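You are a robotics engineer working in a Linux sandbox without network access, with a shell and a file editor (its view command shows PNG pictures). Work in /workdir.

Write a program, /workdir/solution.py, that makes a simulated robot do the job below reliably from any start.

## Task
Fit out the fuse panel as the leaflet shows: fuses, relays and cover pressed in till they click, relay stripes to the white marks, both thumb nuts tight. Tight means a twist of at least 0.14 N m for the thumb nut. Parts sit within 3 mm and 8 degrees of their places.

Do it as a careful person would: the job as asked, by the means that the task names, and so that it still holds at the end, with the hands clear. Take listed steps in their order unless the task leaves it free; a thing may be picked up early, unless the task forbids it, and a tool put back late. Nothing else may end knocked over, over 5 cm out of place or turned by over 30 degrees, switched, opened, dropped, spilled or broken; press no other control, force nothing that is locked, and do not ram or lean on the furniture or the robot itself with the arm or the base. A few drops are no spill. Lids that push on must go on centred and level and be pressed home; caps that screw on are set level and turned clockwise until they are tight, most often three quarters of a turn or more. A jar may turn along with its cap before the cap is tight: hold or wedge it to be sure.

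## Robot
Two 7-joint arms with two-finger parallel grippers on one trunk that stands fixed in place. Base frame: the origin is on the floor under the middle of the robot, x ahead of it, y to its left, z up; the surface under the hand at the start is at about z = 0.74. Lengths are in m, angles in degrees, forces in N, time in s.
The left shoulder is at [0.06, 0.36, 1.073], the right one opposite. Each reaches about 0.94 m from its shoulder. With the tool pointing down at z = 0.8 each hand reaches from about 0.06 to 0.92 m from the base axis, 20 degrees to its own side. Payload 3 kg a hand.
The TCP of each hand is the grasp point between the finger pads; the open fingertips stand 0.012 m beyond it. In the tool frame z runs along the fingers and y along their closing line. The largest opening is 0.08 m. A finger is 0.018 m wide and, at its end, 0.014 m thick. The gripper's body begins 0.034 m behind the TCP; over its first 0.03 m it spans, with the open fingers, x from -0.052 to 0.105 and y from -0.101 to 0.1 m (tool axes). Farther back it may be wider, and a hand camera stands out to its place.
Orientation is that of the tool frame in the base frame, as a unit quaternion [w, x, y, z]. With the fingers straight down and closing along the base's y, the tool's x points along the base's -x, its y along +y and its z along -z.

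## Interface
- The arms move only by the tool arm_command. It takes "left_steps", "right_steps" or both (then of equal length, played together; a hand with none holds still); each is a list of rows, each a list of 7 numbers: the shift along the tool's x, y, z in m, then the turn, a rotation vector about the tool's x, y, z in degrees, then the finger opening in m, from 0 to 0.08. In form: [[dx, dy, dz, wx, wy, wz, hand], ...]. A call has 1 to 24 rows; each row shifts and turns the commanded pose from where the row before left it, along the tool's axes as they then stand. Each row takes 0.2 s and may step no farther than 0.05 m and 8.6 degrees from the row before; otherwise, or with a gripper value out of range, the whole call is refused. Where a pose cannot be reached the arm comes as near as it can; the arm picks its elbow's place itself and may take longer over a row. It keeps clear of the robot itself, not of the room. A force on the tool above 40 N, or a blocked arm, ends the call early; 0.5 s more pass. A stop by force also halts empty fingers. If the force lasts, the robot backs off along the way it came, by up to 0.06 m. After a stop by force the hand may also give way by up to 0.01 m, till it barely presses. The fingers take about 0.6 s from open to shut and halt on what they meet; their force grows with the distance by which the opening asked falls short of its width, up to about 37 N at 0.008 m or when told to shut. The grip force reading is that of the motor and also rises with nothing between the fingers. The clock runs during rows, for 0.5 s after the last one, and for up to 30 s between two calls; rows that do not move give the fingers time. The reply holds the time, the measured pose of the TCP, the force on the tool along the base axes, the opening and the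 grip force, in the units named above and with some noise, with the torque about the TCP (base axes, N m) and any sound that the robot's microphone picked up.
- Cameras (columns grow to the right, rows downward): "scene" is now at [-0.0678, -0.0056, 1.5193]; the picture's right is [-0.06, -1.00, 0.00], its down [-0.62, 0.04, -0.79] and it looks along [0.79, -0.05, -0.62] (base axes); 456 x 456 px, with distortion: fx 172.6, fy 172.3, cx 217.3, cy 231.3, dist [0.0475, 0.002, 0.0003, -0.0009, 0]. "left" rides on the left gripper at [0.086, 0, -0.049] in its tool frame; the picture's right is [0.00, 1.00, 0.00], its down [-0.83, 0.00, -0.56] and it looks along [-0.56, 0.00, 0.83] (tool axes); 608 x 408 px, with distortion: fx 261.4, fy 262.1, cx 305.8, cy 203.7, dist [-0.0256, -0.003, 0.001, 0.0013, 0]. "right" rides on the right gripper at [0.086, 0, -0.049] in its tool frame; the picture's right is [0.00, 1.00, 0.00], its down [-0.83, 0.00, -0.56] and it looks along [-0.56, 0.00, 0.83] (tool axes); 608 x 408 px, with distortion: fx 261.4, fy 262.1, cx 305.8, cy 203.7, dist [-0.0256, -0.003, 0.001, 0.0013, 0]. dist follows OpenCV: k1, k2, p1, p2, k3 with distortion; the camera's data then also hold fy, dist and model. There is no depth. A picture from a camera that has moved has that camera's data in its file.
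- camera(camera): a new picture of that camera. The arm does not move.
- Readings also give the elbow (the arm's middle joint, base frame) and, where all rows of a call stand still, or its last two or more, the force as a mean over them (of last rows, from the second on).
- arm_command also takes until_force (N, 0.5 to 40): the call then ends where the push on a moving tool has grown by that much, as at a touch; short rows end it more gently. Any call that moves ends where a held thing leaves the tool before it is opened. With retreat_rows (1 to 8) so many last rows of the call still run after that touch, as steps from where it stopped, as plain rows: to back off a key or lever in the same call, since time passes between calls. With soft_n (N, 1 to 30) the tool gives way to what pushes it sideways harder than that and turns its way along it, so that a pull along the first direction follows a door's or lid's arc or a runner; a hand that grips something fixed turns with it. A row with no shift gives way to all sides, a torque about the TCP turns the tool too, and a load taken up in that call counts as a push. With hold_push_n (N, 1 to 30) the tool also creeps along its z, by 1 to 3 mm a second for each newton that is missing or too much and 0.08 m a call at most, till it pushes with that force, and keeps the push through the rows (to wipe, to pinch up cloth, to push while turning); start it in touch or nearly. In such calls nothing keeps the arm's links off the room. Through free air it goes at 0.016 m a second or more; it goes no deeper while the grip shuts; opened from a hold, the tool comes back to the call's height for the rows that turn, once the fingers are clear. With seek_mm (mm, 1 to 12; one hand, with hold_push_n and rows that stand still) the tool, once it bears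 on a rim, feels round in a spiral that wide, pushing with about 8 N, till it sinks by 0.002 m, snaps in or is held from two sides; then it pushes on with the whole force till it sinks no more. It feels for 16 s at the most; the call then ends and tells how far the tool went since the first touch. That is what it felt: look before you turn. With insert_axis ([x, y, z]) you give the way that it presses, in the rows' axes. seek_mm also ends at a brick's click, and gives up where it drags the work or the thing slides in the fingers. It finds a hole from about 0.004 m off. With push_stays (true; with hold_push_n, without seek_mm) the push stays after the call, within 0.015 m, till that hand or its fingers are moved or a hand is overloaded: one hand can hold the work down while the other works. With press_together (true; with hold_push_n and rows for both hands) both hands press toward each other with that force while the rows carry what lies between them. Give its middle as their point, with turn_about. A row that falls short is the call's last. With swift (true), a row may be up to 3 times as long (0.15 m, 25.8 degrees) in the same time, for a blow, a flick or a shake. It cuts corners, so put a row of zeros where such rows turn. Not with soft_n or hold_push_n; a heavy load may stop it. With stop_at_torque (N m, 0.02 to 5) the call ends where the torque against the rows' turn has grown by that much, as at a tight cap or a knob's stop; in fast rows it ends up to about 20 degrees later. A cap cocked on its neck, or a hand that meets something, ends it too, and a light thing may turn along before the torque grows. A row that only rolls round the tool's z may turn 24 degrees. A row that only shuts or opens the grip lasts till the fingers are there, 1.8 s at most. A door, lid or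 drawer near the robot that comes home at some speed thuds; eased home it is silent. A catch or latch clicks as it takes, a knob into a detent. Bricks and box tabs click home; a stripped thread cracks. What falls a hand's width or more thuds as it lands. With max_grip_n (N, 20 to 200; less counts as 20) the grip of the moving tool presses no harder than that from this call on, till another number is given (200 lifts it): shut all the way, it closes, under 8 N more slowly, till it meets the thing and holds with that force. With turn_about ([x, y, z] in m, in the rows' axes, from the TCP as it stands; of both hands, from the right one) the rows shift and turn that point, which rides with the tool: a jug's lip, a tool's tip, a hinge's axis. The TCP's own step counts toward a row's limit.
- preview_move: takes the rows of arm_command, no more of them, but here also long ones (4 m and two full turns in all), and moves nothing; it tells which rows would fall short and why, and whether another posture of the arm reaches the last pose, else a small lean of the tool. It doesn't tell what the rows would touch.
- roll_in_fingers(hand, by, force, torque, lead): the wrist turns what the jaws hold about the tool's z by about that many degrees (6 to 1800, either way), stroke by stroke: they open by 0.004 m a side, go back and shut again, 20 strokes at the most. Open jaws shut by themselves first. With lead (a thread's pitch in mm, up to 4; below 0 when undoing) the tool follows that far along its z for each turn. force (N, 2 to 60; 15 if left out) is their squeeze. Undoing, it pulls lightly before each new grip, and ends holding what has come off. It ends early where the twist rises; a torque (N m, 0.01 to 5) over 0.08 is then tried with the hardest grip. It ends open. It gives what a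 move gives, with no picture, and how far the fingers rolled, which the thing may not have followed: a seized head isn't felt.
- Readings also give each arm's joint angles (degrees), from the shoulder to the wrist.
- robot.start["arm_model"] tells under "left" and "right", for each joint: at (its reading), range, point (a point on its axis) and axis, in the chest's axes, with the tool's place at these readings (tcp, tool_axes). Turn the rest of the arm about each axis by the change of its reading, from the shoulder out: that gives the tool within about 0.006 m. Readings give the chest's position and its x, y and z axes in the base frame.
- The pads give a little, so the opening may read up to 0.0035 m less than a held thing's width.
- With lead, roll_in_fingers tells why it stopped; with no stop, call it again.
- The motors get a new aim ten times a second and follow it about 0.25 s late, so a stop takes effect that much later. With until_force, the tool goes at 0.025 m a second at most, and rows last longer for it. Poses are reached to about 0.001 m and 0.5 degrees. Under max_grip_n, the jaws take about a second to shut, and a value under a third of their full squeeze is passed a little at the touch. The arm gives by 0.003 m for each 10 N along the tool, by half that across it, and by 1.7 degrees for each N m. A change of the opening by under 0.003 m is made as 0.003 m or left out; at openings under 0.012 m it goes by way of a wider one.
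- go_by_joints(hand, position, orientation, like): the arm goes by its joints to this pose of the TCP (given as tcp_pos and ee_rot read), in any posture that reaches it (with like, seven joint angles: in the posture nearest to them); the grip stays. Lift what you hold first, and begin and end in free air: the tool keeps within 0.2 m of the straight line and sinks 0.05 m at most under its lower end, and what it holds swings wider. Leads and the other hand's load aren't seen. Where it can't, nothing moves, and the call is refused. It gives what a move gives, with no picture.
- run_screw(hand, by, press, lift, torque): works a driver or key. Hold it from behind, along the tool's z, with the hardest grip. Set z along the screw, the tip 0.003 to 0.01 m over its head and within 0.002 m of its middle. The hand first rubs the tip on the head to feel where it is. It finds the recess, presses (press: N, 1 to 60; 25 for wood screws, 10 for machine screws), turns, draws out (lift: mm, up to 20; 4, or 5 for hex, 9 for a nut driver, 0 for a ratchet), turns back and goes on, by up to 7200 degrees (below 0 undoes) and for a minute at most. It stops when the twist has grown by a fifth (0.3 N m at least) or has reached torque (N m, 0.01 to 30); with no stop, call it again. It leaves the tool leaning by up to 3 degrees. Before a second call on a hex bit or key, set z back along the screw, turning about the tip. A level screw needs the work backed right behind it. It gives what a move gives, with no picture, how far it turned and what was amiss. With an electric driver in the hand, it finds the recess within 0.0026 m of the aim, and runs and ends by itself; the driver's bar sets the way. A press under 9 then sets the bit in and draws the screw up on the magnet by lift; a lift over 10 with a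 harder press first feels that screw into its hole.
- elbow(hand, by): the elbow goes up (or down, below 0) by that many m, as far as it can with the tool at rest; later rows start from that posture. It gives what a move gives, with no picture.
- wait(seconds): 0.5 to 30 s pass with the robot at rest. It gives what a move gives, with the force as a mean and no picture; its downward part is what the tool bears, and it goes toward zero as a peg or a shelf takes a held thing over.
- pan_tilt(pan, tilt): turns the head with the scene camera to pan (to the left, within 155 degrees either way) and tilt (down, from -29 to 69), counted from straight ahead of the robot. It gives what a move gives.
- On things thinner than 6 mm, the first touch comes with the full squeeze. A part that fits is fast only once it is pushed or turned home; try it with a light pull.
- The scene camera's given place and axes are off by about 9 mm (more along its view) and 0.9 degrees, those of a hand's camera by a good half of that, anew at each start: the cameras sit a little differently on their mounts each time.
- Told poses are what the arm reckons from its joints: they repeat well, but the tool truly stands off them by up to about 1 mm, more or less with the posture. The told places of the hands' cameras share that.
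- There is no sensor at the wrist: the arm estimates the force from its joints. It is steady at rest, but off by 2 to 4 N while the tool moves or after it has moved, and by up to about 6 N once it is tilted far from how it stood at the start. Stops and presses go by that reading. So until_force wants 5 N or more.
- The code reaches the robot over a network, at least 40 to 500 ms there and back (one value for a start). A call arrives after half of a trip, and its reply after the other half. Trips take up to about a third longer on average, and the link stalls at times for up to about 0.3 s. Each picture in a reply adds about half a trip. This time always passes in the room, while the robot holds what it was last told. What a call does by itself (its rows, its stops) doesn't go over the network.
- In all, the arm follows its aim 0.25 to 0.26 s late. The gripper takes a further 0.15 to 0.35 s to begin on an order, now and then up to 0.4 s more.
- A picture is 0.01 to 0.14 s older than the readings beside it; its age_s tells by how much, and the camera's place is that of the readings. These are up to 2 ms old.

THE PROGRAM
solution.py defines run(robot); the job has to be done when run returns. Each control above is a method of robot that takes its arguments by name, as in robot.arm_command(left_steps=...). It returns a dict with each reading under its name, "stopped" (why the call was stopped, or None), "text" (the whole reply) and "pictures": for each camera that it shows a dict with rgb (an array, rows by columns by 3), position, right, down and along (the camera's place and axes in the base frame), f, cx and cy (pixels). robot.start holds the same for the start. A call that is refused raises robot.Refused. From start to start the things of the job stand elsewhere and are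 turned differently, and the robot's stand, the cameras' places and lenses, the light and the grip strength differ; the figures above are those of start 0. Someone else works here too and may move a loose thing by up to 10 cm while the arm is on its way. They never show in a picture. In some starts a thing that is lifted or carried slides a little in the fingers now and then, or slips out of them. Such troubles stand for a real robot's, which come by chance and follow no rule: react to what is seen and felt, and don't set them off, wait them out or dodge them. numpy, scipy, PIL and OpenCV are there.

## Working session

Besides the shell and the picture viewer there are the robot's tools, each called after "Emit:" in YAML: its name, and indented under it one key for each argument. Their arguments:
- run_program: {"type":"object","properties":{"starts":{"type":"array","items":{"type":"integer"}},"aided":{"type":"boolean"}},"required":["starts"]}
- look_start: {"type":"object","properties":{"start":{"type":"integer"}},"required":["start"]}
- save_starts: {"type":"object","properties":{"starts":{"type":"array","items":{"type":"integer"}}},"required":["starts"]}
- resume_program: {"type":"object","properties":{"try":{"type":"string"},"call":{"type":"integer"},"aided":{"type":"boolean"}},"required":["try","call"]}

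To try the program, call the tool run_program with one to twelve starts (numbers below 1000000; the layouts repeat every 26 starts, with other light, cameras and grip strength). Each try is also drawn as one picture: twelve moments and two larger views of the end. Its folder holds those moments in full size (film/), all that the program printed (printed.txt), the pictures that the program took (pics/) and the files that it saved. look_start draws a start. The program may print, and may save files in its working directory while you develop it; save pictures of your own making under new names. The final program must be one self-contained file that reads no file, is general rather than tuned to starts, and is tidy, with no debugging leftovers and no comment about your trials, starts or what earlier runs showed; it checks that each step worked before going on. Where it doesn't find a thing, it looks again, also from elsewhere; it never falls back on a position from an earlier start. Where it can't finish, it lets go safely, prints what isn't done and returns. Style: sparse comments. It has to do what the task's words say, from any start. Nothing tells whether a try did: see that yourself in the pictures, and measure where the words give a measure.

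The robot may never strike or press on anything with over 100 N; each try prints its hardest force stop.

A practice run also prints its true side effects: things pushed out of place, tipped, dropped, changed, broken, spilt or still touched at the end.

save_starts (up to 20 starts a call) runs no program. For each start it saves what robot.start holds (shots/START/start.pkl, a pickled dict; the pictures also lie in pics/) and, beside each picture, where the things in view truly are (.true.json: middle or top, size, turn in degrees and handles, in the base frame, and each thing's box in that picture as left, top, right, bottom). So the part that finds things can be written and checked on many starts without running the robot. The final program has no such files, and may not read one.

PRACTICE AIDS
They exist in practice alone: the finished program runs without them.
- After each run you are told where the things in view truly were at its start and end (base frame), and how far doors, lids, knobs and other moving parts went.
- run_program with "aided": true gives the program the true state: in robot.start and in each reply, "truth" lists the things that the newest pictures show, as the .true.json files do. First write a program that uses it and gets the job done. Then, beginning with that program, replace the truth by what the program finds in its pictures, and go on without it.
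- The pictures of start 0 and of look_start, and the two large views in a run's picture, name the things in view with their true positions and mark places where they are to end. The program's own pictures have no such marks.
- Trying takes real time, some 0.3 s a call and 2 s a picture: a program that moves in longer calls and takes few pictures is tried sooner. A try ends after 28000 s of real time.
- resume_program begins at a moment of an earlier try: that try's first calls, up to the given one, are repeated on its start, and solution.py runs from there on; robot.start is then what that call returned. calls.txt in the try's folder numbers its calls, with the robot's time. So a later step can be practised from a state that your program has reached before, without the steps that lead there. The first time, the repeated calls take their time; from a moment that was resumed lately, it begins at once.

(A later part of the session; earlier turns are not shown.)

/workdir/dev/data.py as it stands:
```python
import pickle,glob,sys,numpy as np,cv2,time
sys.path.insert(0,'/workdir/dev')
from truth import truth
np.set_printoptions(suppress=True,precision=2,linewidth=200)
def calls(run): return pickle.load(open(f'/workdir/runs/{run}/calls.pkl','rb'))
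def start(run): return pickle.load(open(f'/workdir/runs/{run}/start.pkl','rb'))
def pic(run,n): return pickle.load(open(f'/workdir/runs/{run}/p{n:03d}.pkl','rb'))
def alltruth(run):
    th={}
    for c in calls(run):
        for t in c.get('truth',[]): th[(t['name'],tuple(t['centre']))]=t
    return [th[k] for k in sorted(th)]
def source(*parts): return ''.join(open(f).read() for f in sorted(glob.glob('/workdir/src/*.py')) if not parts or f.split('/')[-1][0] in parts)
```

View /workdir/tmp/m.png

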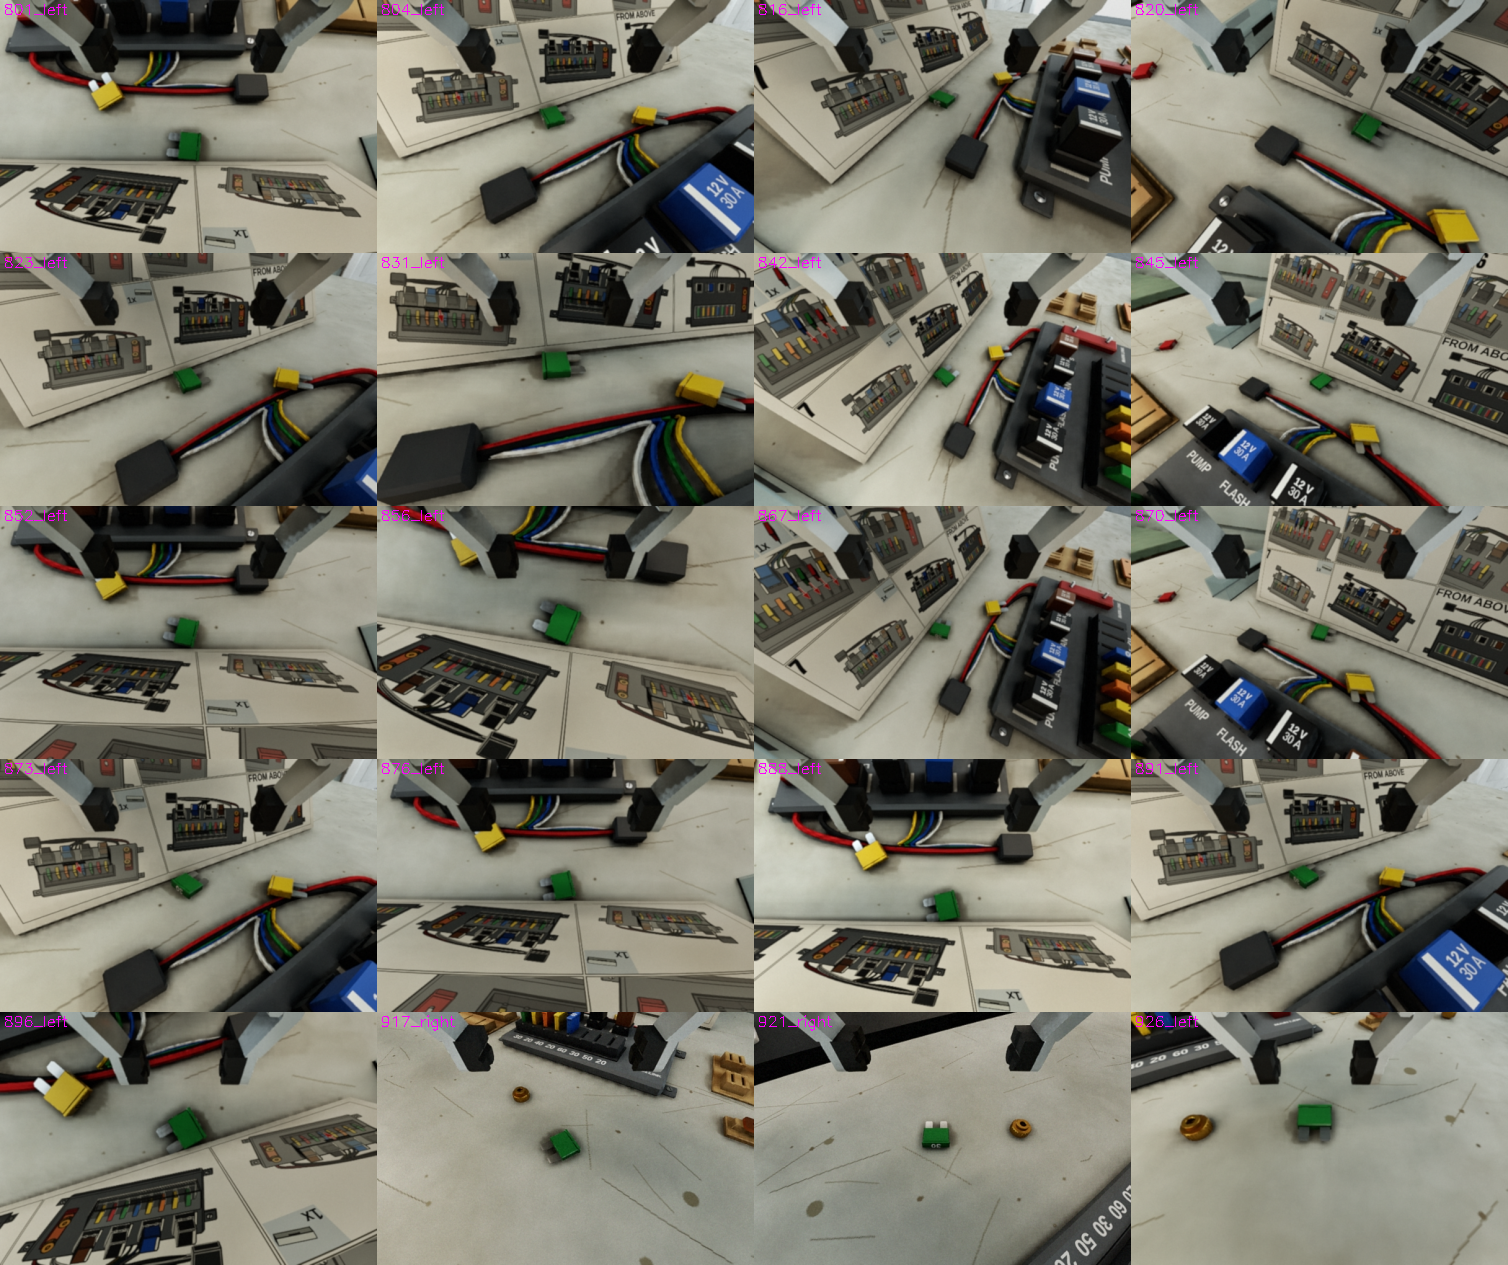

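```bash
cd /workdir && sed -n '/^class Job/,/def prod/p' src/g_job.py
```

```text
class Job:
    def __init__(self, robot):
        state, self.sounds = dict(robot.start), set()
        self.arms = [Arm(robot, side, state, self.sounds) for side in ('left', 'right')]
        self.bench = Bench(None, TABLE)
        self.planner = Planner(self.bench, self.arms)
        self.todo, self.surveys = list(SEATS), 0
        self.failed_grips, self.failed_sidings, self.drags = [], [], []

    def other(self, arm):
        return self.arms[arm is self.arms[0]]

    # -------- moving

    def travel(self, arm, goal):
        """Through free air, by way of greater heights and the parking place if need be."""
        def lifted(pose, level):
            return shift(max(level - spot(pose)[2], 0) * Z) @ pose

        distance, angle = apart(arm.pose, goal)
        if distance < 0.03 and angle < 12:
            return self.go(arm, goal)
        for start, end, detour in ((0, 0, 0), (CRUISE, 0, 0), (0, CRUISE, 0), (CRUISE, CRUISE, 0),
                                   (CRUISE, CRUISE + 0.06, 0), (CRUISE, CRUISE, 1), (CRUISE + 0.06, CRUISE + 0.06, 1)):
            first, stops = lifted(arm.pose, start), [self.parking(arm)] * detour + [lifted(goal, end)]
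            postures, strain = arm.chain.solve(np.array(stops))
            setting_out = arm.chain.descend(first[None], arm.joints[None], 8)[0]
            if np.isfinite(strain).all() and self.planner.clear_swing(arm, np.vstack([setting_out, postures])):
                self.go(arm, first)
                if all(arm.swing(stop, posture) for stop, posture in zip(stops, postures)):
                    return self.go(arm, goal)
                self.check_load(arm)
                arm.chain.refused += [goal] * (detour and start > CRUISE)
        raise Setback('no free way for the arm')

    def go(self, arm, goal):
        """Straight through free air; slowly and by feel if that is downward."""
        wary = {'until_force': 15} if spot(goal)[2] < arm.height - 5 * MM else {}
        stopped = apart(arm.pose, goal)[0] > 2 * MM and arm.move(goal, **wary)
        self.check_load(arm)
        if stopped:
            raise Setback('the hand met something on its way')

    def check_load(self, arm):
        if arm.load and not arm.holds():
            guess = arm.pose @ arm.load.pose
            guess[2, 3] = self.bench.floor(spot(guess)) + 0.028
            self.bench.loose.append(Part(arm.load.kind, guess))
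            arm.load = None
            raise Setback('it slipped out of the fingers')

    @staticmethod
    def parking(arm):
        return shift([0.42, 0.42 * arm.sign, 1.02]) @ downward()

    def park(self, arm):
        if apart(arm.pose, self.parking(arm))[0] > 0.01:
            self.travel(arm, self.parking(arm))

    def bring(self, arm, goal):
        self.park(self.other(arm))
        self.travel(arm, goal)

    # -------- looking

    def shoot(self, shots):
        """Pictures from those of the shots (point, distance, yaw, pitch) that the arms can get to."""
        views = []
        for arm in self.arms:
            for point, distance, yaw, pitch in shots(arm.sign):
                with contextlib.suppress(Setback):
                    self.bring(arm, aimed(arm, np.array(point), distance, yaw * arm.sign, pitch))
                    views.append(arm.look())
        return views

    def survey(self):
        """Look the table over, from other places each time, and take stock."""
        bench, shots = self.bench, WIDE_SHOTS[self.surveys % len(WIDE_SHOTS)]
        self.surveys += 1
        if bench.panel is not None and shots is not WIDE_SHOTS[0]:
            shots = shots + WIDE_SHOTS[0]
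        for arm in self.arms:
            arm.grip(0.08)
        views = self.shoot(lambda side: [((x, y * side, TABLE), *rest) for x, y, *rest in shots])
        panel = bench.panel
        if panel is None:
            for arm in self.arms:
                arm.camera.balance(views)
            panel, clarity = Overhead(views, TABLE, cell=0.005).locate(PANEL_MARKS, 0, span(40, 2.5))
            if clarity < 0.2:
                raise Setback('the panel was not found')
        views += self.shoot(lambda side: [(carry(panel, [0.05, -0.03, 0.02]), *shot) for shot in PANEL_SHOTS])
        if bench.panel is None:
            bench.panel = calibrate(views, panel)
            bench.table = bench.panel[2, 3]
        bench.find_stands(views)
        bench.take_stock(views, [seat.kind for seat in self.todo])

    def inspect(self, part):
        """A close look from two sides; the part as it is found there or nearby, else None."""
        bench, kind = self.bench, part.kind
        for _ in range(3):
            distance = 0.25 if kind is FUSE_COVER or part.merit == 0 else 0.175
            arm, poses = self.planner.lookouts(spot(part.pose), distance)
            views = []
            for pose in poses:
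                self.bring(arm, pose)
                if arm.width < 0.07:
                    arm.grip(0.08)
                views.append(arm.look())
            bench.forget(part)
            seen = bench.identify(views, kind, part.pose)
            if part.merit >= LIKELY and apart(seen.pose, part.pose)[0] < 4 * MM:
                seen.merit += 0.2  # it bears out what was known
            if seen.merit < LIKELY or bench.known(seen):
                overhead = Overhead(views, bench.table, bench.leaflet, centre=spot(part.pose), half=(0.2, 0.2))
                things = bench.search(views, overhead, kind, 1, bench.fixtures())
                seen = max((thing for thing in things if not bench.known(thing)), key=lambda thing: thing.merit,
                           default=seen)
                if seen.merit < LIKELY or bench.known(seen):
                    return None
            if part.merit and apart(seen.pose, part.pose)[0] < 0.025:
                bench.loose.append(seen)
                return seen
            part = seen

    def find(self, kind):
        """A part of the kind, first any that is on the panel or has got away; looks round if one is missing."""
        bench, needed = self.bench, sum(seat.kind is kind for seat in self.todo)
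        for surveys in range(4):
            for part in sorted(bench.of_kind(kind), key=lambda p: (not bench.raised(p), p.merit > 0, -p.merit)):
                with contextlib.suppress(Setback):
                    if (surveys or len(bench.of_kind(kind)) >= needed) and (seen := self.inspect(part)):
                        return seen
            if surveys < 3:
                self.survey()
        raise Missing

    def measure(self, arm, trust=0.25):
        """See how the load sits in the fingers."""
        view = arm.look()
        self.check_load(arm)
        seen = find_held(view, arm.load, trust)
        if seen.merit > 0.1:
            arm.load = seen
        return view

    # -------- handling

    def take(self, part, seat=None):
        """The arm that holds the part squarely; None if the part or a neighbour had to be moved first."""
        grasp = self.planner.grasp(part, seat, self.failed_grips)
        score = grasp.score if grasp else HOPELESS
        if score < 0 and (blocker := self.planner.blocker(part)):
            return self.put_aside(blocker)
        in_vain = [way for start, way in self.drags if length(start - spot(part.pose)) < 6 * MM]
        if score < 0.5 - 3 * len(in_vain) and (plan := self.planner.slide(part, score, in_vain)):
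            return self.drag(part, *plan)
        if grasp is None:
            raise Setback('there is no room to grip it')
        arm = self.pick(part, grasp)
        return self.lay_down(arm) if grasp.askew else arm

    def drag(self, part, way, arm, tool):
        """Slide the part along under the fingertips."""
        self.drags.append((spot(part.pose), way))
        self.bring(arm, shift(HOVER * Z) @ tool)
        arm.grip(0)
        self.go(arm, shift(0.014 * Z) @ tool)
        arm.rise(-0.02, step=0.003, until_force=6)
        arm.rise(-0.003)
        arm.move(shift(way) @ arm.pose, step=0.004, until_force=18)
        part.pose = shift((spot(arm.pose) - spot(tool)) * [1, 1, 0]) @ part.pose
        arm.rise(HOVER)

    def reach_down(self, arm, tool, part):
        """Fingers down around the part, a little to one side or another if they land on something."""
        asides = tool @ shift(np.array([X, -X, Y, -Y]) * 2.2 * MM)
        for goal in [tool, *asides[np.argsort(-self.planner.room(asides, arm.opening, part))[:3]]]:
            if goal is not tool:
                arm.move(goal @ shift((spot(inverse(goal) @ arm.pose)[2] - 0.005) * Z))
            if not arm.move(goal, step=0.004, until_force=8):
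                arm.move(goal)
            if abs(spot(inverse(goal) @ arm.pose)[2]) < 3.5 * MM:
                return True
        return False

    def pick(self, part, grasp):
        bench, arm, tool = self.bench, grasp.arm, grasp.tool
        self.failed_grips.append(tool)
        self.bring(arm, tool @ shift(-HOVER * Z))
        arm.grip(grasp.opening)
        seen = follow(arm.look(), part, bench.fixtures(), bench.handicap(part))
        if seen is None:
            raise Setback('it has moved')
        tool = shift(spot(seen.pose) - spot(part.pose)) @ tool
        self.go(arm, tool @ shift(-0.025 * Z))
        if not self.reach_down(arm, tool, part):
            self.go(arm, tool @ shift(-HOVER * Z))
            raise Setback('the fingers met something on their way down')
        held = shift((spot(inverse(arm.pose) @ tool)) * [1, 0, 1]) @ grasp.load.pose
        arm.grip(0, max_grip_n=20 if end_on(held) else 200)
        if not 0.6 * grasp.load.width < arm.width < grasp.load.width + 5 * MM:
            arm.grip(grasp.opening)
            self.go(arm, tool @ shift(-HOVER * Z))
            part.merit = 0
            raise Setback('the jaws missed it')
        bench.forget(part)
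        arm.load = Part(part.kind, held, width=arm.width + MM)
        if arm.rise(0.014, step=0.004, until_force=25) and arm.holds():
            self.release(arm, grasp.opening - arm.width)
            raise Setback('it is stuck')
        self.go(arm, shift(0.02 * Z) @ arm.pose @ shift(-0.02 * Z))
        self.failed_grips.pop()
        return arm

    def release(self, arm, clearance, height=0.05):
        """Let go and draw back; the part counts as loose till it is known to be fitted."""
        load, arm.load = arm.load, None
        part = Part(load.kind, arm.pose @ load.pose, SURE)
        self.bench.loose.append(part)
        arm.grip(load.width + clearance)
        arm.rise(height, step=0.015)
        return part

    def lay_down(self, arm):
        tool = self.planner.siding(arm, self.failed_sidings)
        self.failed_sidings.append(tool)
        self.bring(arm, shift(0.05 * Z) @ tool)
        self.go(arm, shift(0.012 * Z) @ tool)
        arm.move(tool, step=0.003, until_force=7)
        self.failed_sidings.pop()
        self.check_load(arm)
        self.release(arm, 0.02)

    def hand_over(self, giver):
        """The two hands meet in a V with the load at its foot; the other one takes the head."""
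        taker, relative = self.other(giver), handover(giver.load)
        spread = degrees_from(relative[2, 2])
        stance = turn(X, -giver.sign * (spread / 2 - 4)) @ downward(-90 * giver.sign)
        self.bring(giver, shift(MEETING + (spread - 98) * 0.8 * MM * Z) @ stance)
        self.measure(giver)
        relative = handover(giver.load)
        if relative is None:
            return giver
        goal, load = giver.pose @ relative, giver.load
        taker.grip(load.width + 0.018)
        self.travel(taker, goal @ shift(-0.07 * Z))
        try:
            self.go(taker, goal @ shift(-0.018 * Z))
            taker.move(goal, step=0.004, until_force=8)
            self.check_load(giver)
            if apart(taker.pose, goal)[0] > 3 * MM:
                raise Setback('the hands did not meet')
            held = inverse(taker.pose) @ giver.pose @ load.pose
            taker.grip(0, max_grip_n=200)
            if abs(taker.width + MM - load.width) > 4 * MM:
                raise Setback('the other hand missed it')
        except Setback:
            taker.grip(load.width + 0.018)
            taker.move(goal @ shift(-0.08 * Z))
            raise
        held[1, 3] = 0
        giver.load, taker.load = None, Part(load.kind, held, width=taker.width + MM)
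        giver.grip(load.width + 0.016)
        giver.move(giver.pose @ shift(-0.08 * Z))
        self.park(giver)
        self.measure(taker)
        return taker

    # -------- fitting

    def way_left(self, arm, seat):
        return (arm.pose @ arm.load.pose - self.bench.panel @ seat.pose)[2, 3]

    def offers(self, arm, seat):
        """Lower the load onto its seat, feeling about; yields at each touch in its mouth."""
        bench = self.bench
        for nudge in NUDGES * seat.play:
            seating = self.planner.seating(arm, arm.load, seat)
            if seating is None:
                raise Setback('it sits badly in the fingers')
            self.bring(arm, shift((seat.entry + 0.016) * Z) @ seating @ inverse(arm.load.pose))
            view = self.measure(arm)
            if apart(seating, arm.pose @ arm.load.pose)[1] > 10:
                continue
            offset = panel_offset(view, bench.panel, bench.fixtures() + arm.load.boxes.at(view.tool))
            home = shift(offset) @ seating @ inverse(arm.load.pose) @ shift(nudge)
            if not arm.settle(shift((seat.entry + 0.004) * Z) @ home):
                arm.rise(-seat.entry - 0.006, step=0.003, until_force=7)
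            self.check_load(arm)
            if self.way_left(arm, seat) < seat.mouth:
                yield
            if arm.rise(0.02, step=0.004, until_force=25) and arm.holds():
                self.release(arm, 0.009)
                raise Setback('it is stuck')
        raise Setback('it did not go onto its seat')

    def prod(self, arm, seat, force=0):
```

```bash
cd /workdir/dev && cat > t12.py <<'E'
from data import *
import os
for run in [r.split('/')[-1] for r in sorted(glob.glob('/workdir/runs/0[12]*_start*')) if os.path.exists(r+'/calls.pkl') and int(r.split('/')[-1][:3])>=19]:
    try: cs=calls(run)
    except Exception as e: continue
    seated=[]; ev=[]; words=set()
    for i,c in enumerate(cs):
        heard=c['text'].partition('heard')[2].split('\n')[0]; words.add(heard)
        ts=[t for t in c.get('truth',[]) if t['name'].split()[-1] in('fuse','relay')]
        if 'snap' in heard:
            h='left' if 'left_steps' in c['args'] or c['args'].get('hand')=='left' else 'right'; p=np.array(c[h+'_tcp_pos'])
            near=[t for t in ts if np.hypot(*(np.array(t['centre'][:2])-p[:2]))<.012 and t['centre'][2]<.781]
            if near: seated.append([near[0]['name'],np.array(near[0]['centre']),i,False])
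        if 'pop' in heard: ev.append(f'POP@{i+1}')
        for s in seated:
            m=[t for t in ts if t['name']==s[0] and np.linalg.norm(np.array(t['centre'])-s[1])<.015]
            if m and i>s[2]+3:
                off=np.linalg.norm(np.array(m[0]['centre'])-s[1])>.0018 or m[0]['tilt']>1
                if off!=s[3]: ev.append(f"{s[0]}@{i+1} {'OFF' if off else 'back'} {m[0]['centre']} tilt {m[0]['tilt']} {c['call']}"); s[3]=off
    print(run,len(seated),words-{'',': snap'} or '',ev)
E
./py t12.py | cut -c1-420; cd ..; sed -n '/def slide/,/def blocker/p;/def clear_swing/,/^    def [a-z_]*(/p' src/f_plan.py
```

```text
019_start17 2  ['black relay@152 OFF [0.708, 0.153, 0.778] tilt 2 go_by_joints']
019_start18 12 {': thud'} ['blue relay@196 OFF [0.708, 0.152, 0.779] tilt 3 arm_command', 'black relay@242 OFF [0.708, 0.102, 0.779] tilt 3 arm_command', 'red fuse@668 OFF [0.631, 0.07, 0.779] tilt 2 go_by_joints']
019_start19 11  []
019_start20 13  []
019_start21 13 {': thud'} ['black relay@106 OFF [0.708, 0.103, 0.779] tilt 2 go_by_joints', 'green fuse@487 OFF [0.631, 0.102, 0.779] tilt 2 arm_command', 'green fuse@488 back [0.631, 0.102, 0.779] tilt 0 arm_command']
019_start22 9  ['blue relay@142 OFF [0.708, 0.003, 0.778] tilt 2 arm_command']
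019_start23 2 {': thud'} ['black relay@99 OFF [0.708, 0.153, 0.778] tilt 2 go_by_joints']
019_start24 13  []
019_start25 13  []
020_start12 0  []
020_start17 2  []
020_start2 2  ['green fuse@291 OFF [0.631, 0.102, 0.779] tilt 2 go_by_joints']
021_start14 13  ['black relay@106 OFF [0.708, 0.052, 0.779] tilt 2 go_by_joints']
021_start17 13  ['black relay@229 OFF [0.708, 0.053, 0.779] tilt 2 go_by_joints']
021_start18 13  ['black relay@217 OFF [0.708, 0.102, 0.779] tilt 3 arm_command', 'yellow fuse@453 OFF [0.631, 0.136, 0.78] tilt 2 go_by_joints']
022_start1 13  ['yellow fuse@433 OFF [0.681, 0.086, 0.779] tilt 2 go_by_joints']
022_start12 13  []
022_start13 13 {': thud'} ['blue relay@194 OFF [0.708, 0.052, 0.778] tilt 2 go_by_joints', 'black relay@391 OFF [0.708, 0.002, 0.779] tilt 4 go_by_joints']
022_start15 13  []
022_start16 6  []
022_start19 13  ['black relay@107 OFF [0.708, 0.102, 0.778] tilt 2 go_by_joints']
022_start2 13  ['black relay@148 OFF [0.708, 0.102, 0.779] tilt 3 go_by_joints', 'blue fuse@575 OFF [0.631, 0.014, 0.779] tilt 2 go_by_joints']
022_start22 9  ['brown relay@531 OFF [0.708, -0.097, 0.778] tilt 2 arm_command']
022_start23 13  ['orange fuse@470 OFF [0.631, 0.108, 0.779] tilt 2 go_by_joints', 'orange fuse@1108 OFF [0.631, 0.108, 0.779] tilt 2 go_by_joints']
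023_start0 3  []
023_start3 8  ['yellow fuse@443 OFF [0.63, 0.08, 0.779] tilt 2 arm_command']
023_start4 7  []
023_start5 7 {': pop'} ['POP@381', 'green fuse@381 OFF [0.631, 0.096, 0.778] tilt 88 arm_command']
023_start6 7  []
024_start0 13  []
024_start10 13  ['blue fuse@808 OFF [0.681, 0.014, 0.779] tilt 2 arm_command', 'blue fuse@809 back [0.681, 0.014, 0.779] tilt 0 arm_command']
024_start6 13  ['green fuse@403 OFF [0.631, 0.152, 0.779] tilt 2 arm_command', 'green fuse@1339 back [0.631, 0.152, 0.779] tilt 0 arm_command']
024_start7 11  ['blue fuse@842 OFF [0.63, 0.014, 0.779] tilt 2 arm_command']
024_start8 13 {': thud'} ['orange fuse@483 OFF [0.631, 0.008, 0.779] tilt 2 arm_command', 'orange fuse@484 back [0.631, 0.008, 0.779] tilt 0 arm_command', 'blue fuse@856 OFF [0.631, -0.036, 0.779] tilt 2 arm_command', 'blue fuse@857 back [0.631, -0.036, 0.779] tilt 0 arm_command']
024_start9 9  []
025_start11 13 {': thud'} []
025_start13 13 {': thud'} ['black relay@128 OFF [0.708, 0.102, 0.778] tilt 2 go_by_joints', 'blue relay@172 OFF [0.708, 0.052, 0.779] tilt 3 go_by_joints', 'black relay@240 OFF [0.708, 0.002, 0.778] tilt 2 go_by_joints']
025_start16 13  []
025_start22 13  []
025_start3 13  []
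025_start4 13  ['black relay@109 OFF [0.708, 0.002, 0.779] tilt 2 go_by_joints', 'black relay@197 OFF [0.708, -0.098, 0.779] tilt 3 go_by_joints', 'yellow fuse@502 OFF [0.631, -0.064, 0.779] tilt 2 arm_command', 'yellow fuse@691 OFF [0.631, -0.152, 0.779] tilt 2 go_by_joints']
025_start5 13  []
025_start7 13  []
025_start9 13  ['black relay@202 OFF [0.708, 0.052, 0.778] tilt 2 arm_command']
028_start105 13 {': thud'} []
028_start106 13  ['black relay@234 OFF [0.708, 0.103, 0.778] tilt 2 go_by_joints']
028_start114 13  ['black relay@194 OFF [0.757, 0.002, 0.778] tilt 2 go_by_joints']
028_start125 13  ['black relay@106 OFF [0.708, 0.103, 0.778] tilt 2 go_by_joints', 'blue relay@147 OFF [0.708, 0.053, 0.778] tilt 2 go_by_joints', 'green fuse@643 OFF [0.631, -0.008, 0.779] tilt 3 arm_command', 'green fuse@646 back [0.631, -0.008, 0.779] tilt 0 arm_command']
    def slide(self, part, ease, failed=()):
        """A free way along the table that leaves the part easier to grip, with an arm and a fingertip hold for it."""
        obstacles, cloud, bench = self.bench.obstacles(part), part.boxes.skin(0.005), copy.copy(self.bench)
        bench.loose = [other for other in bench.loose if other is not part]
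        paths = shift(turn(Z, np.arange(0, 360, 15))[:, None, :3, 0] * np.arange(0, 0.081, 0.005)[:, None])
        gaps = obstacles.gaps(paths.reshape(-1, 4, 4), cloud).reshape(paths.shape[:2])
        free = np.minimum.accumulate(gaps, 1) > min(gaps[0, 0], 0) - 2.5 * MM
        ways, gaps = (a[:, 3::2][free[:, 3::2]] for a in (spot(paths), gaps))
        promise = gaps - 0.1 * length(ways) - 0.4 * np.maximum(length((spot(part.pose) + ways)[:, :2]) - 0.8, 0)
        holds, tried, best = self.fingertip_holds(part), [], None
        for way in ways[np.argsort(-promise)]:
            if any(unit(way) @ unit(other) > 0.8 for other in failed) or any(length(way - w) < 0.009 for w in tried):
                continue
            for arm, tool in holds:
                moved = shift(np.outer([0.5, 1], way)) @ tool
                if self.room(moved, 0, part).min() > 0 and np.isfinite(arm.chain.solve(moved)[1]).all():
                    tried.append(way)
                    new_ease = Planner(bench, self.arms).grip_ease(Part(part.kind, shift(way) @ part.pose))
                    if new_ease > ease + 0.8 or ease < -5 and best is None:
                        ease, best = new_ease - 0.6, (way, arm, tool)
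                    break
            if len(tried) == 10 or ease > EASY_GRIP - 0.8:
                break
        return best

    def fingertip_holds(self, part):
        """Arms and poses in which their shut fingertips bear on the part's top; the best first."""
        up = np.abs(part.pose[2, :3]).argmax()
        top = spot(part.pose) + part.pose[:3, up] * np.sign(part.pose[2, up]) * part.kind.half[up]
        yaw, pitch, roll = grid(range(0, 360, 15), [0, -15, 15, -30, 30, -42], span(30.5, 15)).T
        tools = downward(yaw, pitch) @ turn(X, roll)
        tips = carry(tools, finger_tips(0).corners().reshape(-1, 3))
        lowest = tips[..., 2:] < tips[..., 2:].min(1, keepdims=True) + 0.5 * MM
        tools = shift(top - (tips * lowest).sum(1) / lowest.sum(1)) @ tools
        room = self.room(tools, 0, part)
        tools, room, holds = tools[room > 0], room[room > 0], []
        for arm in self.arms * bool(len(tools)):
            strain = np.maximum(*(arm.chain.solve(shift(height * Z) @ tools)[1] for height in (-0.005, HOVER)))
            costs = 0.4 * strain + degrees_from(-tools[:, 2, 2]) / 40 - np.minimum(room / MM, 6) / 3
            holds += [(cost, arm, tool) for cost, tool in zip(costs, tools) if np.isfinite(cost)]
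        return [hold[1:] for hold in sorted(holds, key=lambda hold: hold[0])[:60]]

    def siding(self, arm, failed):
        """A tool pose that puts the load down in the clear, lying the way that is easiest to take up."""
        load = arm.load
        lean = best_lean(load.kind, load.pose[None])[1][0]
        cloud = load.boxes.skin(0.015)
        lowest = carry(lean, np.vstack([cloud, finger_cloud(load.width + 0.02), BODY_CLOUD]))[:, 2].min()
        x, y, yaw = grid(np.r_[0.40:0.55:0.02], span(0.4, 0.02), range(0, 360, 30)).T
        tools = shift(np.c_[x, y, 0 * x + self.bench.table + MM - lowest]) @ turn(Z, yaw) @ lean
        costs = 4 * np.hypot(3 * (x - 0.46), y) - 60 * self.bench.obstacles().gaps(tools, cloud)
        costs += (tools @ load.pose)[:, 0, 2] + sum(10 * (apart(tools, pose)[0] < 0.07) for pose in failed)
        best = np.argsort(costs)
        tools, costs = (a[np.r_[best[:40], best[40:1000:16]]] for a in (tools, costs))
        postures, strain = arm.chain.solve(tools)
        costs += 0.4 * strain + 10 * (self.room(tools, load.width + 0.02) < 0)
        return tools[costs.argmin()]

    def lookouts(self, point, distance):
        """An arm and two poses from which its camera sees the point well, from different sides."""
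        yaw, pitch = grid(range(0, 360, 30), [0, -22, 12, 26]).T
        fixtures, best = self.bench.fixtures(), (np.inf, None, None)
        ring = point + grid([-0.015, 0.015], [-0.015, 0.015], [0.005])
        for arm in self.arms:
            tools = aimed(arm, point, distance, yaw, pitch)
            postures, strain = arm.chain.solve(tools)
            eyes = spot(tools @ arm.camera.mount)
            hidden = np.array([fixtures.hide(ring, eye).any(0).mean() for eye in eyes])
            costs = np.where(self.room(tools, 0.08) > 0.015, 0.5 * strain + np.abs(pitch) / 40 + 2 * hidden, np.inf)
            rays = unit(eyes - point)
            pairs = costs + costs[:, None] + np.abs(degrees_from(rays @ rays.T) - 55) / 10
            pairs += 0.02 * np.abs(postures - arm.joints).sum(1)[:, None]
            order = list(np.unravel_index(pairs.argmin(), pairs.shape))
            if pairs.min() < best[0]:
                best = pairs.min(), arm, tools[order]
        if best[1] is None:
            raise Setback('it is out of reach')
        return best[1:]

    def clear_swing(self, arm, postures):
    def clear_swing(self, arm, postures):
        """Whether the hand stays clear while the joints go evenly from each posture to the next."""
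        """Whether the hand stays clear while the joints go evenly from each posture to the next."""
        path = np.vstack([np.linspace(a, b, int(np.abs(b - a).max() / 0.06) + 4)
        path = np.vstack([np.linspace(a, b, int(np.abs(b - a).max() / 0.06) + 4)
                          for a, b in itertools.pairwise(postures)])
                          for a, b in itertools.pairwise(postures)])
        return self.room(arm.chain.forward(path)[0], arm.width, load=arm.load).min() > 0.018
        return self.room(arm.chain.forward(path)[0], arm.width, load=arm.load).min() > 0.018




def aimed(arm, point, distance, yaw, pitch):
def aimed(arm, point, distance, yaw, pitch):
    """The tool pose that has the point in the middle of the camera's picture."""
    """The tool pose that has the point in the middle of the camera's picture."""
    camera = downward(yaw, pitch) @ arm.camera.mount
    camera = downward(yaw, pitch) @ arm.camera.mount
    return shift(point - distance * camera[..., :3, 2] - spot(camera)) @ downward(yaw, pitch)
    return shift(point - distance * camera[..., :3, 2] - spot(camera)) @ downward(yaw, pitch)
```

```bash
cd /workdir && cat src/f_plan.py
```

```text
# ---------------------------------------------------------------- planning

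class Seat:
    """A part's place on the panel: x, y, z of its body's middle, and its yaw.

    Heights over that: entry, where it first can touch the panel; mouth, below which it has found its way
    in; proud, where the hand may let go. play: how far off it may be offered. All in mm.
    """

    def __init__(self, name, kind, place, yaw, entry, mouth, proud, play):
        self.name, self.kind = name, kind
        self.pose = shift(np.multiply(place, MM)) @ turn(Z, yaw) @ UPRIGHT
        self.entry, self.mouth, self.proud, self.play = entry * MM, mouth * MM, proud * MM, play * MM

    def bears(self, pose):
        """Whether a part at this pose in the panel's frame stands in the seat or in its mouth."""
        x, y, z = spot(pose) - spot(self.pose)
        sideways, upward = {'link': (2 * MM, 2.5 * MM), 'nut': (3.5 * MM, 13 * MM)}.get(self.kind.family, (0.01, 0.014))
        angle = apart(pose, self.pose @ self.kind.alike)[1].min()
        return np.hypot(x, y) < sideways and -0.01 < z < upward and angle < 15


# In the leaflet's order.
SEATS = [
    *[Seat(f'{colour} relay {i + 1}', RELAYS[colour], (*RELAY_SOCKETS[i], 44), 90, 10, 9.6, 0, 2)
      for i, colour in enumerate(('black', 'blue', 'black', 'brown'))],
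    *[Seat(f'{colour} fuse {i + 1}', FUSES[colour], (*FUSE_SLOTS[i], 44.5), 90, 10.5, 10.8, 0, 2.3)
      for i, colour in enumerate(('green', 'yellow', 'orange', 'yellow', 'blue', 'green', 'red', 'yellow'))],
    Seat('main link', MAIN_LINK, (*np.mean(STUDS, 0), 30.5), 0, 11, 7.8, 5, 1.4),
    *[Seat(f'thumb nut {i + 1}', THUMB_NUT, (*stud, 40.5), 0, 8, 10, 5, 1.4) for i, stud in enumerate(STUDS)],
    Seat('fuse cover', FUSE_COVER, (0, 0, 41), 90, 35, 4.8, 0, 2.3)]

BODY_CLOUD = np.vstack([HAND.skin(0.016), WRIST.skin(0.06)])
PAD = grid(np.r_[-7.5:8:3], [0], np.r_[-4.5:12:1]) * MM
LEANS = np.vstack([downward(0, np.arange(-42, 21, 2)), downward() @ turn(X, [-22, -11, 11, 22])])
HOVER = 0.045
EASY_GRIP, HOPELESS = 1.8, -20
Grasp = collections.namedtuple('Grasp', 'score arm tool opening load grip askew')


def finger_cloud(opening):
    return np.vstack([finger_boxes(opening).skin(0.01), finger_tips(opening).skin(0.0036)])


def grasps(part, face, half, askew):
    """Tool poses that put the pads on a pair of the part's faces."""
    target, tools = part.pose @ face, []
    line = target[:3, 1]
    lines = [line, unit(line * [1, 1, 0])][:1 + (abs(line[2]) > 0.08)]
    offsets = {'nut': [0], 'link': [0, 8, -8], 'cover': [22, -22, 60, -60]}.get(
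        part.kind.family, [0, 5, -5] if askew else [0, 2.5, -2.5, 5, -5, 8.5, -8.5, 10.5, -10.5])
    bites = [-4, 2, 5, 9.3] if askew else [-12, -9, -6, -3, 0, 2, 4, 5.5, 7, 8.2, 9.3]
    if part.kind is MAIN_LINK:
        bites = [5.5, 9.3]
    if askew:
        skews = span(45, 15) if part.kind.family in ('fuse', 'relay') else [0]
        lines = [(turn(Z, heading(line) + skew) @ turn(Y, slant))[:3, 0] for skew, slant in grid(skews, [0, -7, 7])]
    for closing in [side * line for line in lines for side in (1, -1)]:
        down = unit(closing * closing[2] - Z)
        base = frame(np.c_[np.cross(closing, down), closing, down], spot(target))
        local = inverse(base) @ target
        square = (np.degrees(np.arctan2(local[2, 0], local[0, 0])) + 45) % 90 - 45
        pitches = [square] + [pitch for pitch in range(-40, 21, 10) if abs(pitch - square) > 4]
        pitch, along, bite = grid([-42, -30, -15, 0, 14, 23] if askew else pitches, offsets, bites).T
        depth = (8 - bite) * MM - np.abs(local[2, :3]) @ half
        tools.append(base @ shift(np.c_[along * MM, 0 * along, depth]) @ turn(Y, -pitch) @ shift(-8 * MM * Z))
    return np.vstack(tools)


def kept_above(tools, floor, opening):
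    """The tool poses with their fingertips raised to the floor, each only once."""
    sunk = np.maximum(floor - carry(tools, finger_tips(opening).corners().reshape(-1, 3))[..., 2].min(1), 0)
    down = unit(tools[:, :3, 1] * tools[:, 2:3, 1] - Z)
    tools = shift(sunk[:, None] * down / down[:, 2:]) @ tools
    return tools[np.unique(np.round(tools[:, :3] * [50, 50, 50, 1000]).reshape(-1, 12), True, axis=0)[1]]


def pad_areas(tools, target, half):
    """In mm2, how much of the box's faces the worse-placed pad meets."""
    margins = half - np.abs(carry(inverse(target) @ tools[:, None], PAD + np.reshape([1, -1], (2, 1, 1)) * half[1] * Y))
    return 3 * (ramp(margins[..., 0], -MM, MM) * ramp(margins[..., 2], -MM, MM)).sum(2).min(1)


def end_on(held):
    """Whether a pad bears on the end that goes in; blades can bite into it and cling."""
    return np.abs(held[..., 1, 2]) > 0.5


def squared(held, face):
    """The part's pose in the tool's frame once the jaws have centred it."""
    target = held @ face
    line = target[:3, 1] * np.sign(target[1, 1])
    return frame((spin(np.cross(line, Y)) @ target)[:3, :3], spot(target) * [1, 0, 1]) @ inverse(face)


def best_lean(kind, held):
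    """For loads: how far they are left from lying properly, in degrees, and the lean of the tool for that."""
    misfit = degrees_from(-((LEANS[:, None] @ held)[..., 2, :3] @ kind.downs.T).min(-1))
    return misfit.min(0), LEANS[misfit.argmin(0)]


def handover(load, margin=0.0):
    """The taking hand's pose in the giving hand's frame, to hold the load by its head; None if it can't."""
    kind, axis = load.kind, load.pose[:3, 2]
    angle = degrees_from(axis[2])
    if angle < 84 or abs(axis[1]) > 0.15 or (axis[0] < 0 and angle < 170) or kind is MAIN_LINK:
        return None
    across = unit(np.cross(axis, Y))
    head = frame(np.c_[across, np.cross(axis, across), axis], spot(load.pose) - kind.half[2] * axis)
    if kind is THUMB_NUT:
        return head @ turn(Z, 90) @ shift(-2 * MM * Z) if angle > 170 else None
    if kind.family != 'relay' and abs(load.pose[1, 1]) < 0.9:
        return None
    takers = head @ shift(-np.outer([3, 4, 5], Z) * MM) @ turn(Y, -max(98 - angle, 0))
    gaps = (finger_boxes(load.width) + finger_tips(load.width)).gaps(takers, finger_cloud(load.width + 0.006))
    return takers[np.argmax(gaps > min(2 * MM, gaps.max() - 1e-6))] if gaps.max() > 1.2 * MM + margin else None


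class Planner:
    def __init__(self, bench, arms):
        self.bench, self.arms = bench, arms

    def room(self, tools, opening, without=None, load=None):
        """For each tool pose, the least gap between the hand, with its load, and the things on the table."""
        obstacles, table = self.bench.obstacles(without), self.bench.table
        fingers = finger_cloud(opening)
        if load is not None:
            fingers = np.vstack([fingers, load.boxes.skin(0.015)])
        lowest = [carry(tools, cloud)[..., 2].min(1) - table for cloud in (fingers, BODY_CLOUD)]
        return np.min([obstacles.gaps(tools, fingers, 0.03), obstacles.gaps(tools, BODY_CLOUD, 0.035) - 4 * MM,
                       np.maximum(5 * lowest[0], lowest[0]), lowest[1] - 3 * MM], 0)

    def seating(self, arm, load, seat, margin=-1.5 * MM):
        """The load's pose at its seat, turned to suit the arm; None if this grip can't put it there."""
        kind = load.kind
        if degrees_from(load.pose[2, 2]) > (4 if kind is THUMB_NUT else 16):
            return None
        if abs(spot(load.pose)[0] - kind.off_centre) > 0.012 or kind.family == 'fuse' and abs(load.pose[1, 1]) < 0.9:
            return None
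        places = self.bench.panel @ seat.pose @ kind.alike
        tools = shift(seat.proud * Z) @ places @ inverse(load.pose)
        postures, strain = arm.chain.solve(tools)
        if kind is THUMB_NUT:
            strain += [0.05 * abs(arm.free_roll(posture)[0] - 10) for posture in postures]
        strain[np.minimum(self.room(tools, load.width), self.room(tools, load.width + 0.008)) < margin] = np.inf
        best = strain.argmin()
        return places[best] if np.isfinite(strain[best]) else None

    def stance(self, seat):
        """An arm and the pose in which it would hold a part in the seat."""
        kind, place = seat.kind, self.bench.panel @ seat.pose
        load = Part(kind, shift([kind.off_centre, 0, kind.half[2] + 3 * MM]), width=2 * kind.half[1])
        for arm in sorted(self.arms, key=lambda arm: -arm.sign * spot(place)[1]):
            if (seating := self.seating(arm, load, seat, -np.inf)) is not None:
                return arm, seating @ inverse(load.pose)
        raise Setback('it is out of reach')

    def can_finish(self, arm, load, seat):
        """Whether the load can go to its seat from this grip, at once or by way of the other hand."""
        if self.seating(arm, load, seat, -0.3 * MM) is not None:
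            return True
        taker = handover(load)
        other = self.arms[arm is self.arms[0]]
        return taker is not None and self.seating(
            other, Part(load.kind, inverse(taker) @ load.pose, width=load.width), seat) is not None

    def assess(self, part, grip, tools, failed, askew):
        """Those of the tool poses that will do for this grip, as grasps for either arm."""
        kind, (face, half), options = part.kind, grip, []
        floor = self.bench.table - 0.5 * MM if kind is MAIN_LINK else self.bench.floor(spot(part.pose)) + 1.8 * MM
        tools = kept_above(tools, floor, 2 * half[1] + 0.014)
        areas, held = pad_areas(tools, part.pose @ face, half), inverse(tools) @ part.pose
        x, y, z = np.moveaxis(np.abs(carry(held, kind.shape.boxes.skin(0.004))), -1, 0)
        widths = np.where(kind is THUMB_NUT, 2 * half[1], 2 * (y * (x < 0.011) * (z < 0.0126)).max(1))
        skews = degrees_from(np.abs((held @ face)[:, 1, 1]))
        keep = (areas > 16) & (widths < 2 * half[1] + (5 + 0.7 * skews) * MM)
        tools, areas, held, widths, skews = (a[keep] for a in (tools, areas, held, widths, skews))
        rooms = np.empty((3, len(tools)))
        for width in np.unique(np.round(widths, 3)):
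            alike = np.round(widths, 3) == width
            rooms[:, alike] = [self.room(tools[alike], width + 2 * gap, part) / MM for gap in (0.007, 0.003, 0)]
        rooms = np.minimum(rooms[:2], rooms[2])
        usable = np.flatnonzero(rooms.max(0) > np.clip(rooms.max(initial=-99) - 1.5, -9, -3))
        if not len(usable):
            return options
        ease = 0.4 * np.minimum(rooms, 4) + np.minimum(rooms, 0) + [[0.6], [0]]
        scores = (ease.max(0) + 0.6 * np.log2(np.minimum(areas, 160) / 25) - degrees_from(-tools[:, 2, 2]) / 40
                  - skews / 40 - 15 * np.abs(spot(held)[:, 0] - kind.off_centre) - best_lean(kind, held)[0] / 25
                  - end_on(held) * (0.6 + 0.7 * spot(face).any()))
        for pose in failed:
            distance, angle = apart(tools, pose)
            scores -= 1.5 * (distance < 0.02) * (angle < 25)
        _, first, group = np.unique(np.round(8 * tools[usable, :3, 1:3]).reshape(-1, 6), True, True, axis=0)
        for arm in self.arms:
            totals = scores[usable] - 0.4 * arm.chain.solve(tools[usable[first]])[1][group.ravel()]
            for i in np.argsort(-totals)[:min(np.isfinite(totals).sum(), 600)]:
                total, i = totals[i], usable[i]
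                load = Part(kind, held[i], width=widths[i]) if askew else Part(
                    kind, squared(held[i], face), width=2 * half[1])
                options.append(Grasp(total, arm, tools[i], widths[i] + (0.014, 0.006)[ease[:, i].argmax()], load,
                                     grip, askew))
        return options

    def options(self, part, failed, askew):
        """Ways to pick the part up, square to its faces or askew; the best first."""
        options = [option for grip in part.kind.grips if abs((part.pose @ grip[0])[2, 1]) < 0.6
                   for option in self.assess(part, grip, grasps(part, *grip, askew), failed, askew)]
        return sorted(options, key=lambda option: -option.score)

    def varied(self, part, options, failed):
        """The grasps together with chance variants of the best ones; the best first."""
        chance, tip = np.random.default_rng(0), shift(0.01 * Z)
        for spread in (1, 0.6, 0.4):
            options = sorted(options, key=lambda option: -option.score)
            for grip in part.kind.grips:
                leaders = [option for option in options if option.grip is grip][:16]
                if leaders and leaders[0].score > options[0].score - 2.5:
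                    steps = spread * chance.normal(size=(250, 6)) * [0.0025, 0.001, 0.0015, 0.05, 0.06, 0.1]
                    tools = np.resize([option.tool for option in leaders], (250, 4, 4)) @ tip
                    tools = tools @ shift(steps[:, :3]) @ spin(steps[:, 3:]) @ inverse(tip)
                    options += self.assess(part, grip, tools, failed, True)
        return sorted(options, key=lambda option: -option.score)

    @staticmethod
    def reachable(grasp):
        return np.isfinite(grasp.arm.chain.solve(np.array([grasp.tool @ shift(-HOVER * Z), grasp.tool]))[1]).all()

    def grasp(self, part, seat=None, failed=()):
        """The best way to pick the part up, if possible one that leads on to the seat; None if there is none."""
        square = self.options(part, failed, False)
        best = next(filter(self.reachable, square[:60]), None)
        if best is None or best.score < EASY_GRIP:
            best = next(filter(self.reachable, self.varied(
                part, square + self.options(part, failed, True), failed)[:100]), best)
        onward = (option for option in square if seat and best and option.score > best.score - 2.2
                  and (option.load.pose[2, 2] > 0.95 or handover(option.load, 2 * MM) is not None))
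        return next((option for option in itertools.islice(onward, 40)
                     if self.reachable(option) and self.can_finish(option.arm, option.load, seat)), best)

    def grip_ease(self, part):
        grasp = self.grasp(part)
        return min(grasp.score, EASY_GRIP) if grasp else HOPELESS

    def crowded(self, part):
        """Whether the parts that go in before it would leave too little room to pick this one up."""
        bench = copy.copy(self.bench)
        turn_comes = max(i for i, seat in enumerate(SEATS) if seat.kind is part.kind)
        bench.fitted = [Part(seat.kind, bench.panel @ seat.pose) for seat in SEATS[:turn_comes]]
        if all(other.boxes.clearance(spot(part.pose)) > 0.125 for other in bench.fitted):
            return False
        later = Planner(bench, self.arms).grip_ease(part)
        return later < 0 or later < self.grip_ease(part) - 0.5

    def blocker(self, part):
        """A loose neighbour that is in the way of gripping the part and can be moved."""
        bench, ease = copy.copy(self.bench), self.grip_ease(part)
        for other in self.bench.loose:
            if other is not part and other.kind is not MAIN_LINK and other.boxes.clearance(spot(part.pose)) < 0.11:
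                bench.loose = [thing for thing in self.bench.loose if thing is not other]
                if min(Planner(bench, self.arms).grip_ease(part), self.grip_ease(other)) > ease + 0.8:
                    return other

    def slide(self, part, ease, failed=()):
        """A free way along the table that leaves the part easier to grip, with an arm and a fingertip hold for it."""
        obstacles, cloud, bench = self.bench.obstacles(part), part.boxes.skin(0.005), copy.copy(self.bench)
        bench.loose = [other for other in bench.loose if other is not part]
        paths = shift(turn(Z, np.arange(0, 360, 15))[:, None, :3, 0] * np.arange(0, 0.081, 0.005)[:, None])
        gaps = obstacles.gaps(paths.reshape(-1, 4, 4), cloud).reshape(paths.shape[:2])
        free = np.minimum.accumulate(gaps, 1) > min(gaps[0, 0], 0) - 2.5 * MM
        ways, gaps = (a[:, 3::2][free[:, 3::2]] for a in (spot(paths), gaps))
        promise = gaps - 0.1 * length(ways) - 0.4 * np.maximum(length((spot(part.pose) + ways)[:, :2]) - 0.8, 0)
        holds, tried, best = self.fingertip_holds(part), [], None
        for way in ways[np.argsort(-promise)]:
            if any(unit(way) @ unit(other) > 0.8 for other in failed) or any(length(way - w) < 0.009 for w in tried):
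                continue
            for arm, tool in holds:
                moved = shift(np.outer([0.5, 1], way)) @ tool
                if self.room(moved, 0, part).min() > 0 and np.isfinite(arm.chain.solve(moved)[1]).all():
                    tried.append(way)
                    new_ease = Planner(bench, self.arms).grip_ease(Part(part.kind, shift(way) @ part.pose))
                    if new_ease > ease + 0.8 or ease < -5 and best is None:
                        ease, best = new_ease - 0.6, (way, arm, tool)
                    break
            if len(tried) == 10 or ease > EASY_GRIP - 0.8:
                break
        return best

    def fingertip_holds(self, part):
        """Arms and poses in which their shut fingertips bear on the part's top; the best first."""
        up = np.abs(part.pose[2, :3]).argmax()
        top = spot(part.pose) + part.pose[:3, up] * np.sign(part.pose[2, up]) * part.kind.half[up]
        yaw, pitch, roll = grid(range(0, 360, 15), [0, -15, 15, -30, 30, -42], span(30.5, 15)).T
        tools = downward(yaw, pitch) @ turn(X, roll)
        tips = carry(tools, finger_tips(0).corners().reshape(-1, 3))
        lowest = tips[..., 2:] < tips[..., 2:].min(1, keepdims=True) + 0.5 * MM
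        tools = shift(top - (tips * lowest).sum(1) / lowest.sum(1)) @ tools
        room = self.room(tools, 0, part)
        tools, room, holds = tools[room > 0], room[room > 0], []
        for arm in self.arms * bool(len(tools)):
            strain = np.maximum(*(arm.chain.solve(shift(height * Z) @ tools)[1] for height in (-0.005, HOVER)))
            costs = 0.4 * strain + degrees_from(-tools[:, 2, 2]) / 40 - np.minimum(room / MM, 6) / 3
            holds += [(cost, arm, tool) for cost, tool in zip(costs, tools) if np.isfinite(cost)]
        return [hold[1:] for hold in sorted(holds, key=lambda hold: hold[0])[:60]]

    def siding(self, arm, failed):
        """A tool pose that puts the load down in the clear, lying the way that is easiest to take up."""
        load = arm.load
        lean = best_lean(load.kind, load.pose[None])[1][0]
        cloud = load.boxes.skin(0.015)
        lowest = carry(lean, np.vstack([cloud, finger_cloud(load.width + 0.02), BODY_CLOUD]))[:, 2].min()
        x, y, yaw = grid(np.r_[0.40:0.55:0.02], span(0.4, 0.02), range(0, 360, 30)).T
        tools = shift(np.c_[x, y, 0 * x + self.bench.table + MM - lowest]) @ turn(Z, yaw) @ lean
        costs = 4 * np.hypot(3 * (x - 0.46), y) - 60 * self.bench.obstacles().gaps(tools, cloud)
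        costs += (tools @ load.pose)[:, 0, 2] + sum(10 * (apart(tools, pose)[0] < 0.07) for pose in failed)
        best = np.argsort(costs)
        tools, costs = (a[np.r_[best[:40], best[40:1000:16]]] for a in (tools, costs))
        postures, strain = arm.chain.solve(tools)
        costs += 0.4 * strain + 10 * (self.room(tools, load.width + 0.02) < 0)
        return tools[costs.argmin()]

    def lookouts(self, point, distance):
        """An arm and two poses from which its camera sees the point well, from different sides."""
        yaw, pitch = grid(range(0, 360, 30), [0, -22, 12, 26]).T
        fixtures, best = self.bench.fixtures(), (np.inf, None, None)
        ring = point + grid([-0.015, 0.015], [-0.015, 0.015], [0.005])
        for arm in self.arms:
            tools = aimed(arm, point, distance, yaw, pitch)
            postures, strain = arm.chain.solve(tools)
            eyes = spot(tools @ arm.camera.mount)
            hidden = np.array([fixtures.hide(ring, eye).any(0).mean() for eye in eyes])
            costs = np.where(self.room(tools, 0.08) > 0.015, 0.5 * strain + np.abs(pitch) / 40 + 2 * hidden, np.inf)
            rays = unit(eyes - point)
            pairs = costs + costs[:, None] + np.abs(degrees_from(rays @ rays.T) - 55) / 10
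            pairs += 0.02 * np.abs(postures - arm.joints).sum(1)[:, None]
            order = list(np.unravel_index(pairs.argmin(), pairs.shape))
            if pairs.min() < best[0]:
                best = pairs.min(), arm, tools[order]
        if best[1] is None:
            raise Setback('it is out of reach')
        return best[1:]

    def clear_swing(self, arm, postures):
        """Whether the hand stays clear while the joints go evenly from each posture to the next."""
        path = np.vstack([np.linspace(a, b, int(np.abs(b - a).max() / 0.06) + 4)
                          for a, b in itertools.pairwise(postures)])
        return self.room(arm.chain.forward(path)[0], arm.width, load=arm.load).min() > 0.018


def aimed(arm, point, distance, yaw, pitch):
    """The tool pose that has the point in the middle of the camera's picture."""
    camera = downward(yaw, pitch) @ arm.camera.mount
    return shift(point - distance * camera[..., :3, 2] - spot(camera)) @ downward(yaw, pitch)
```

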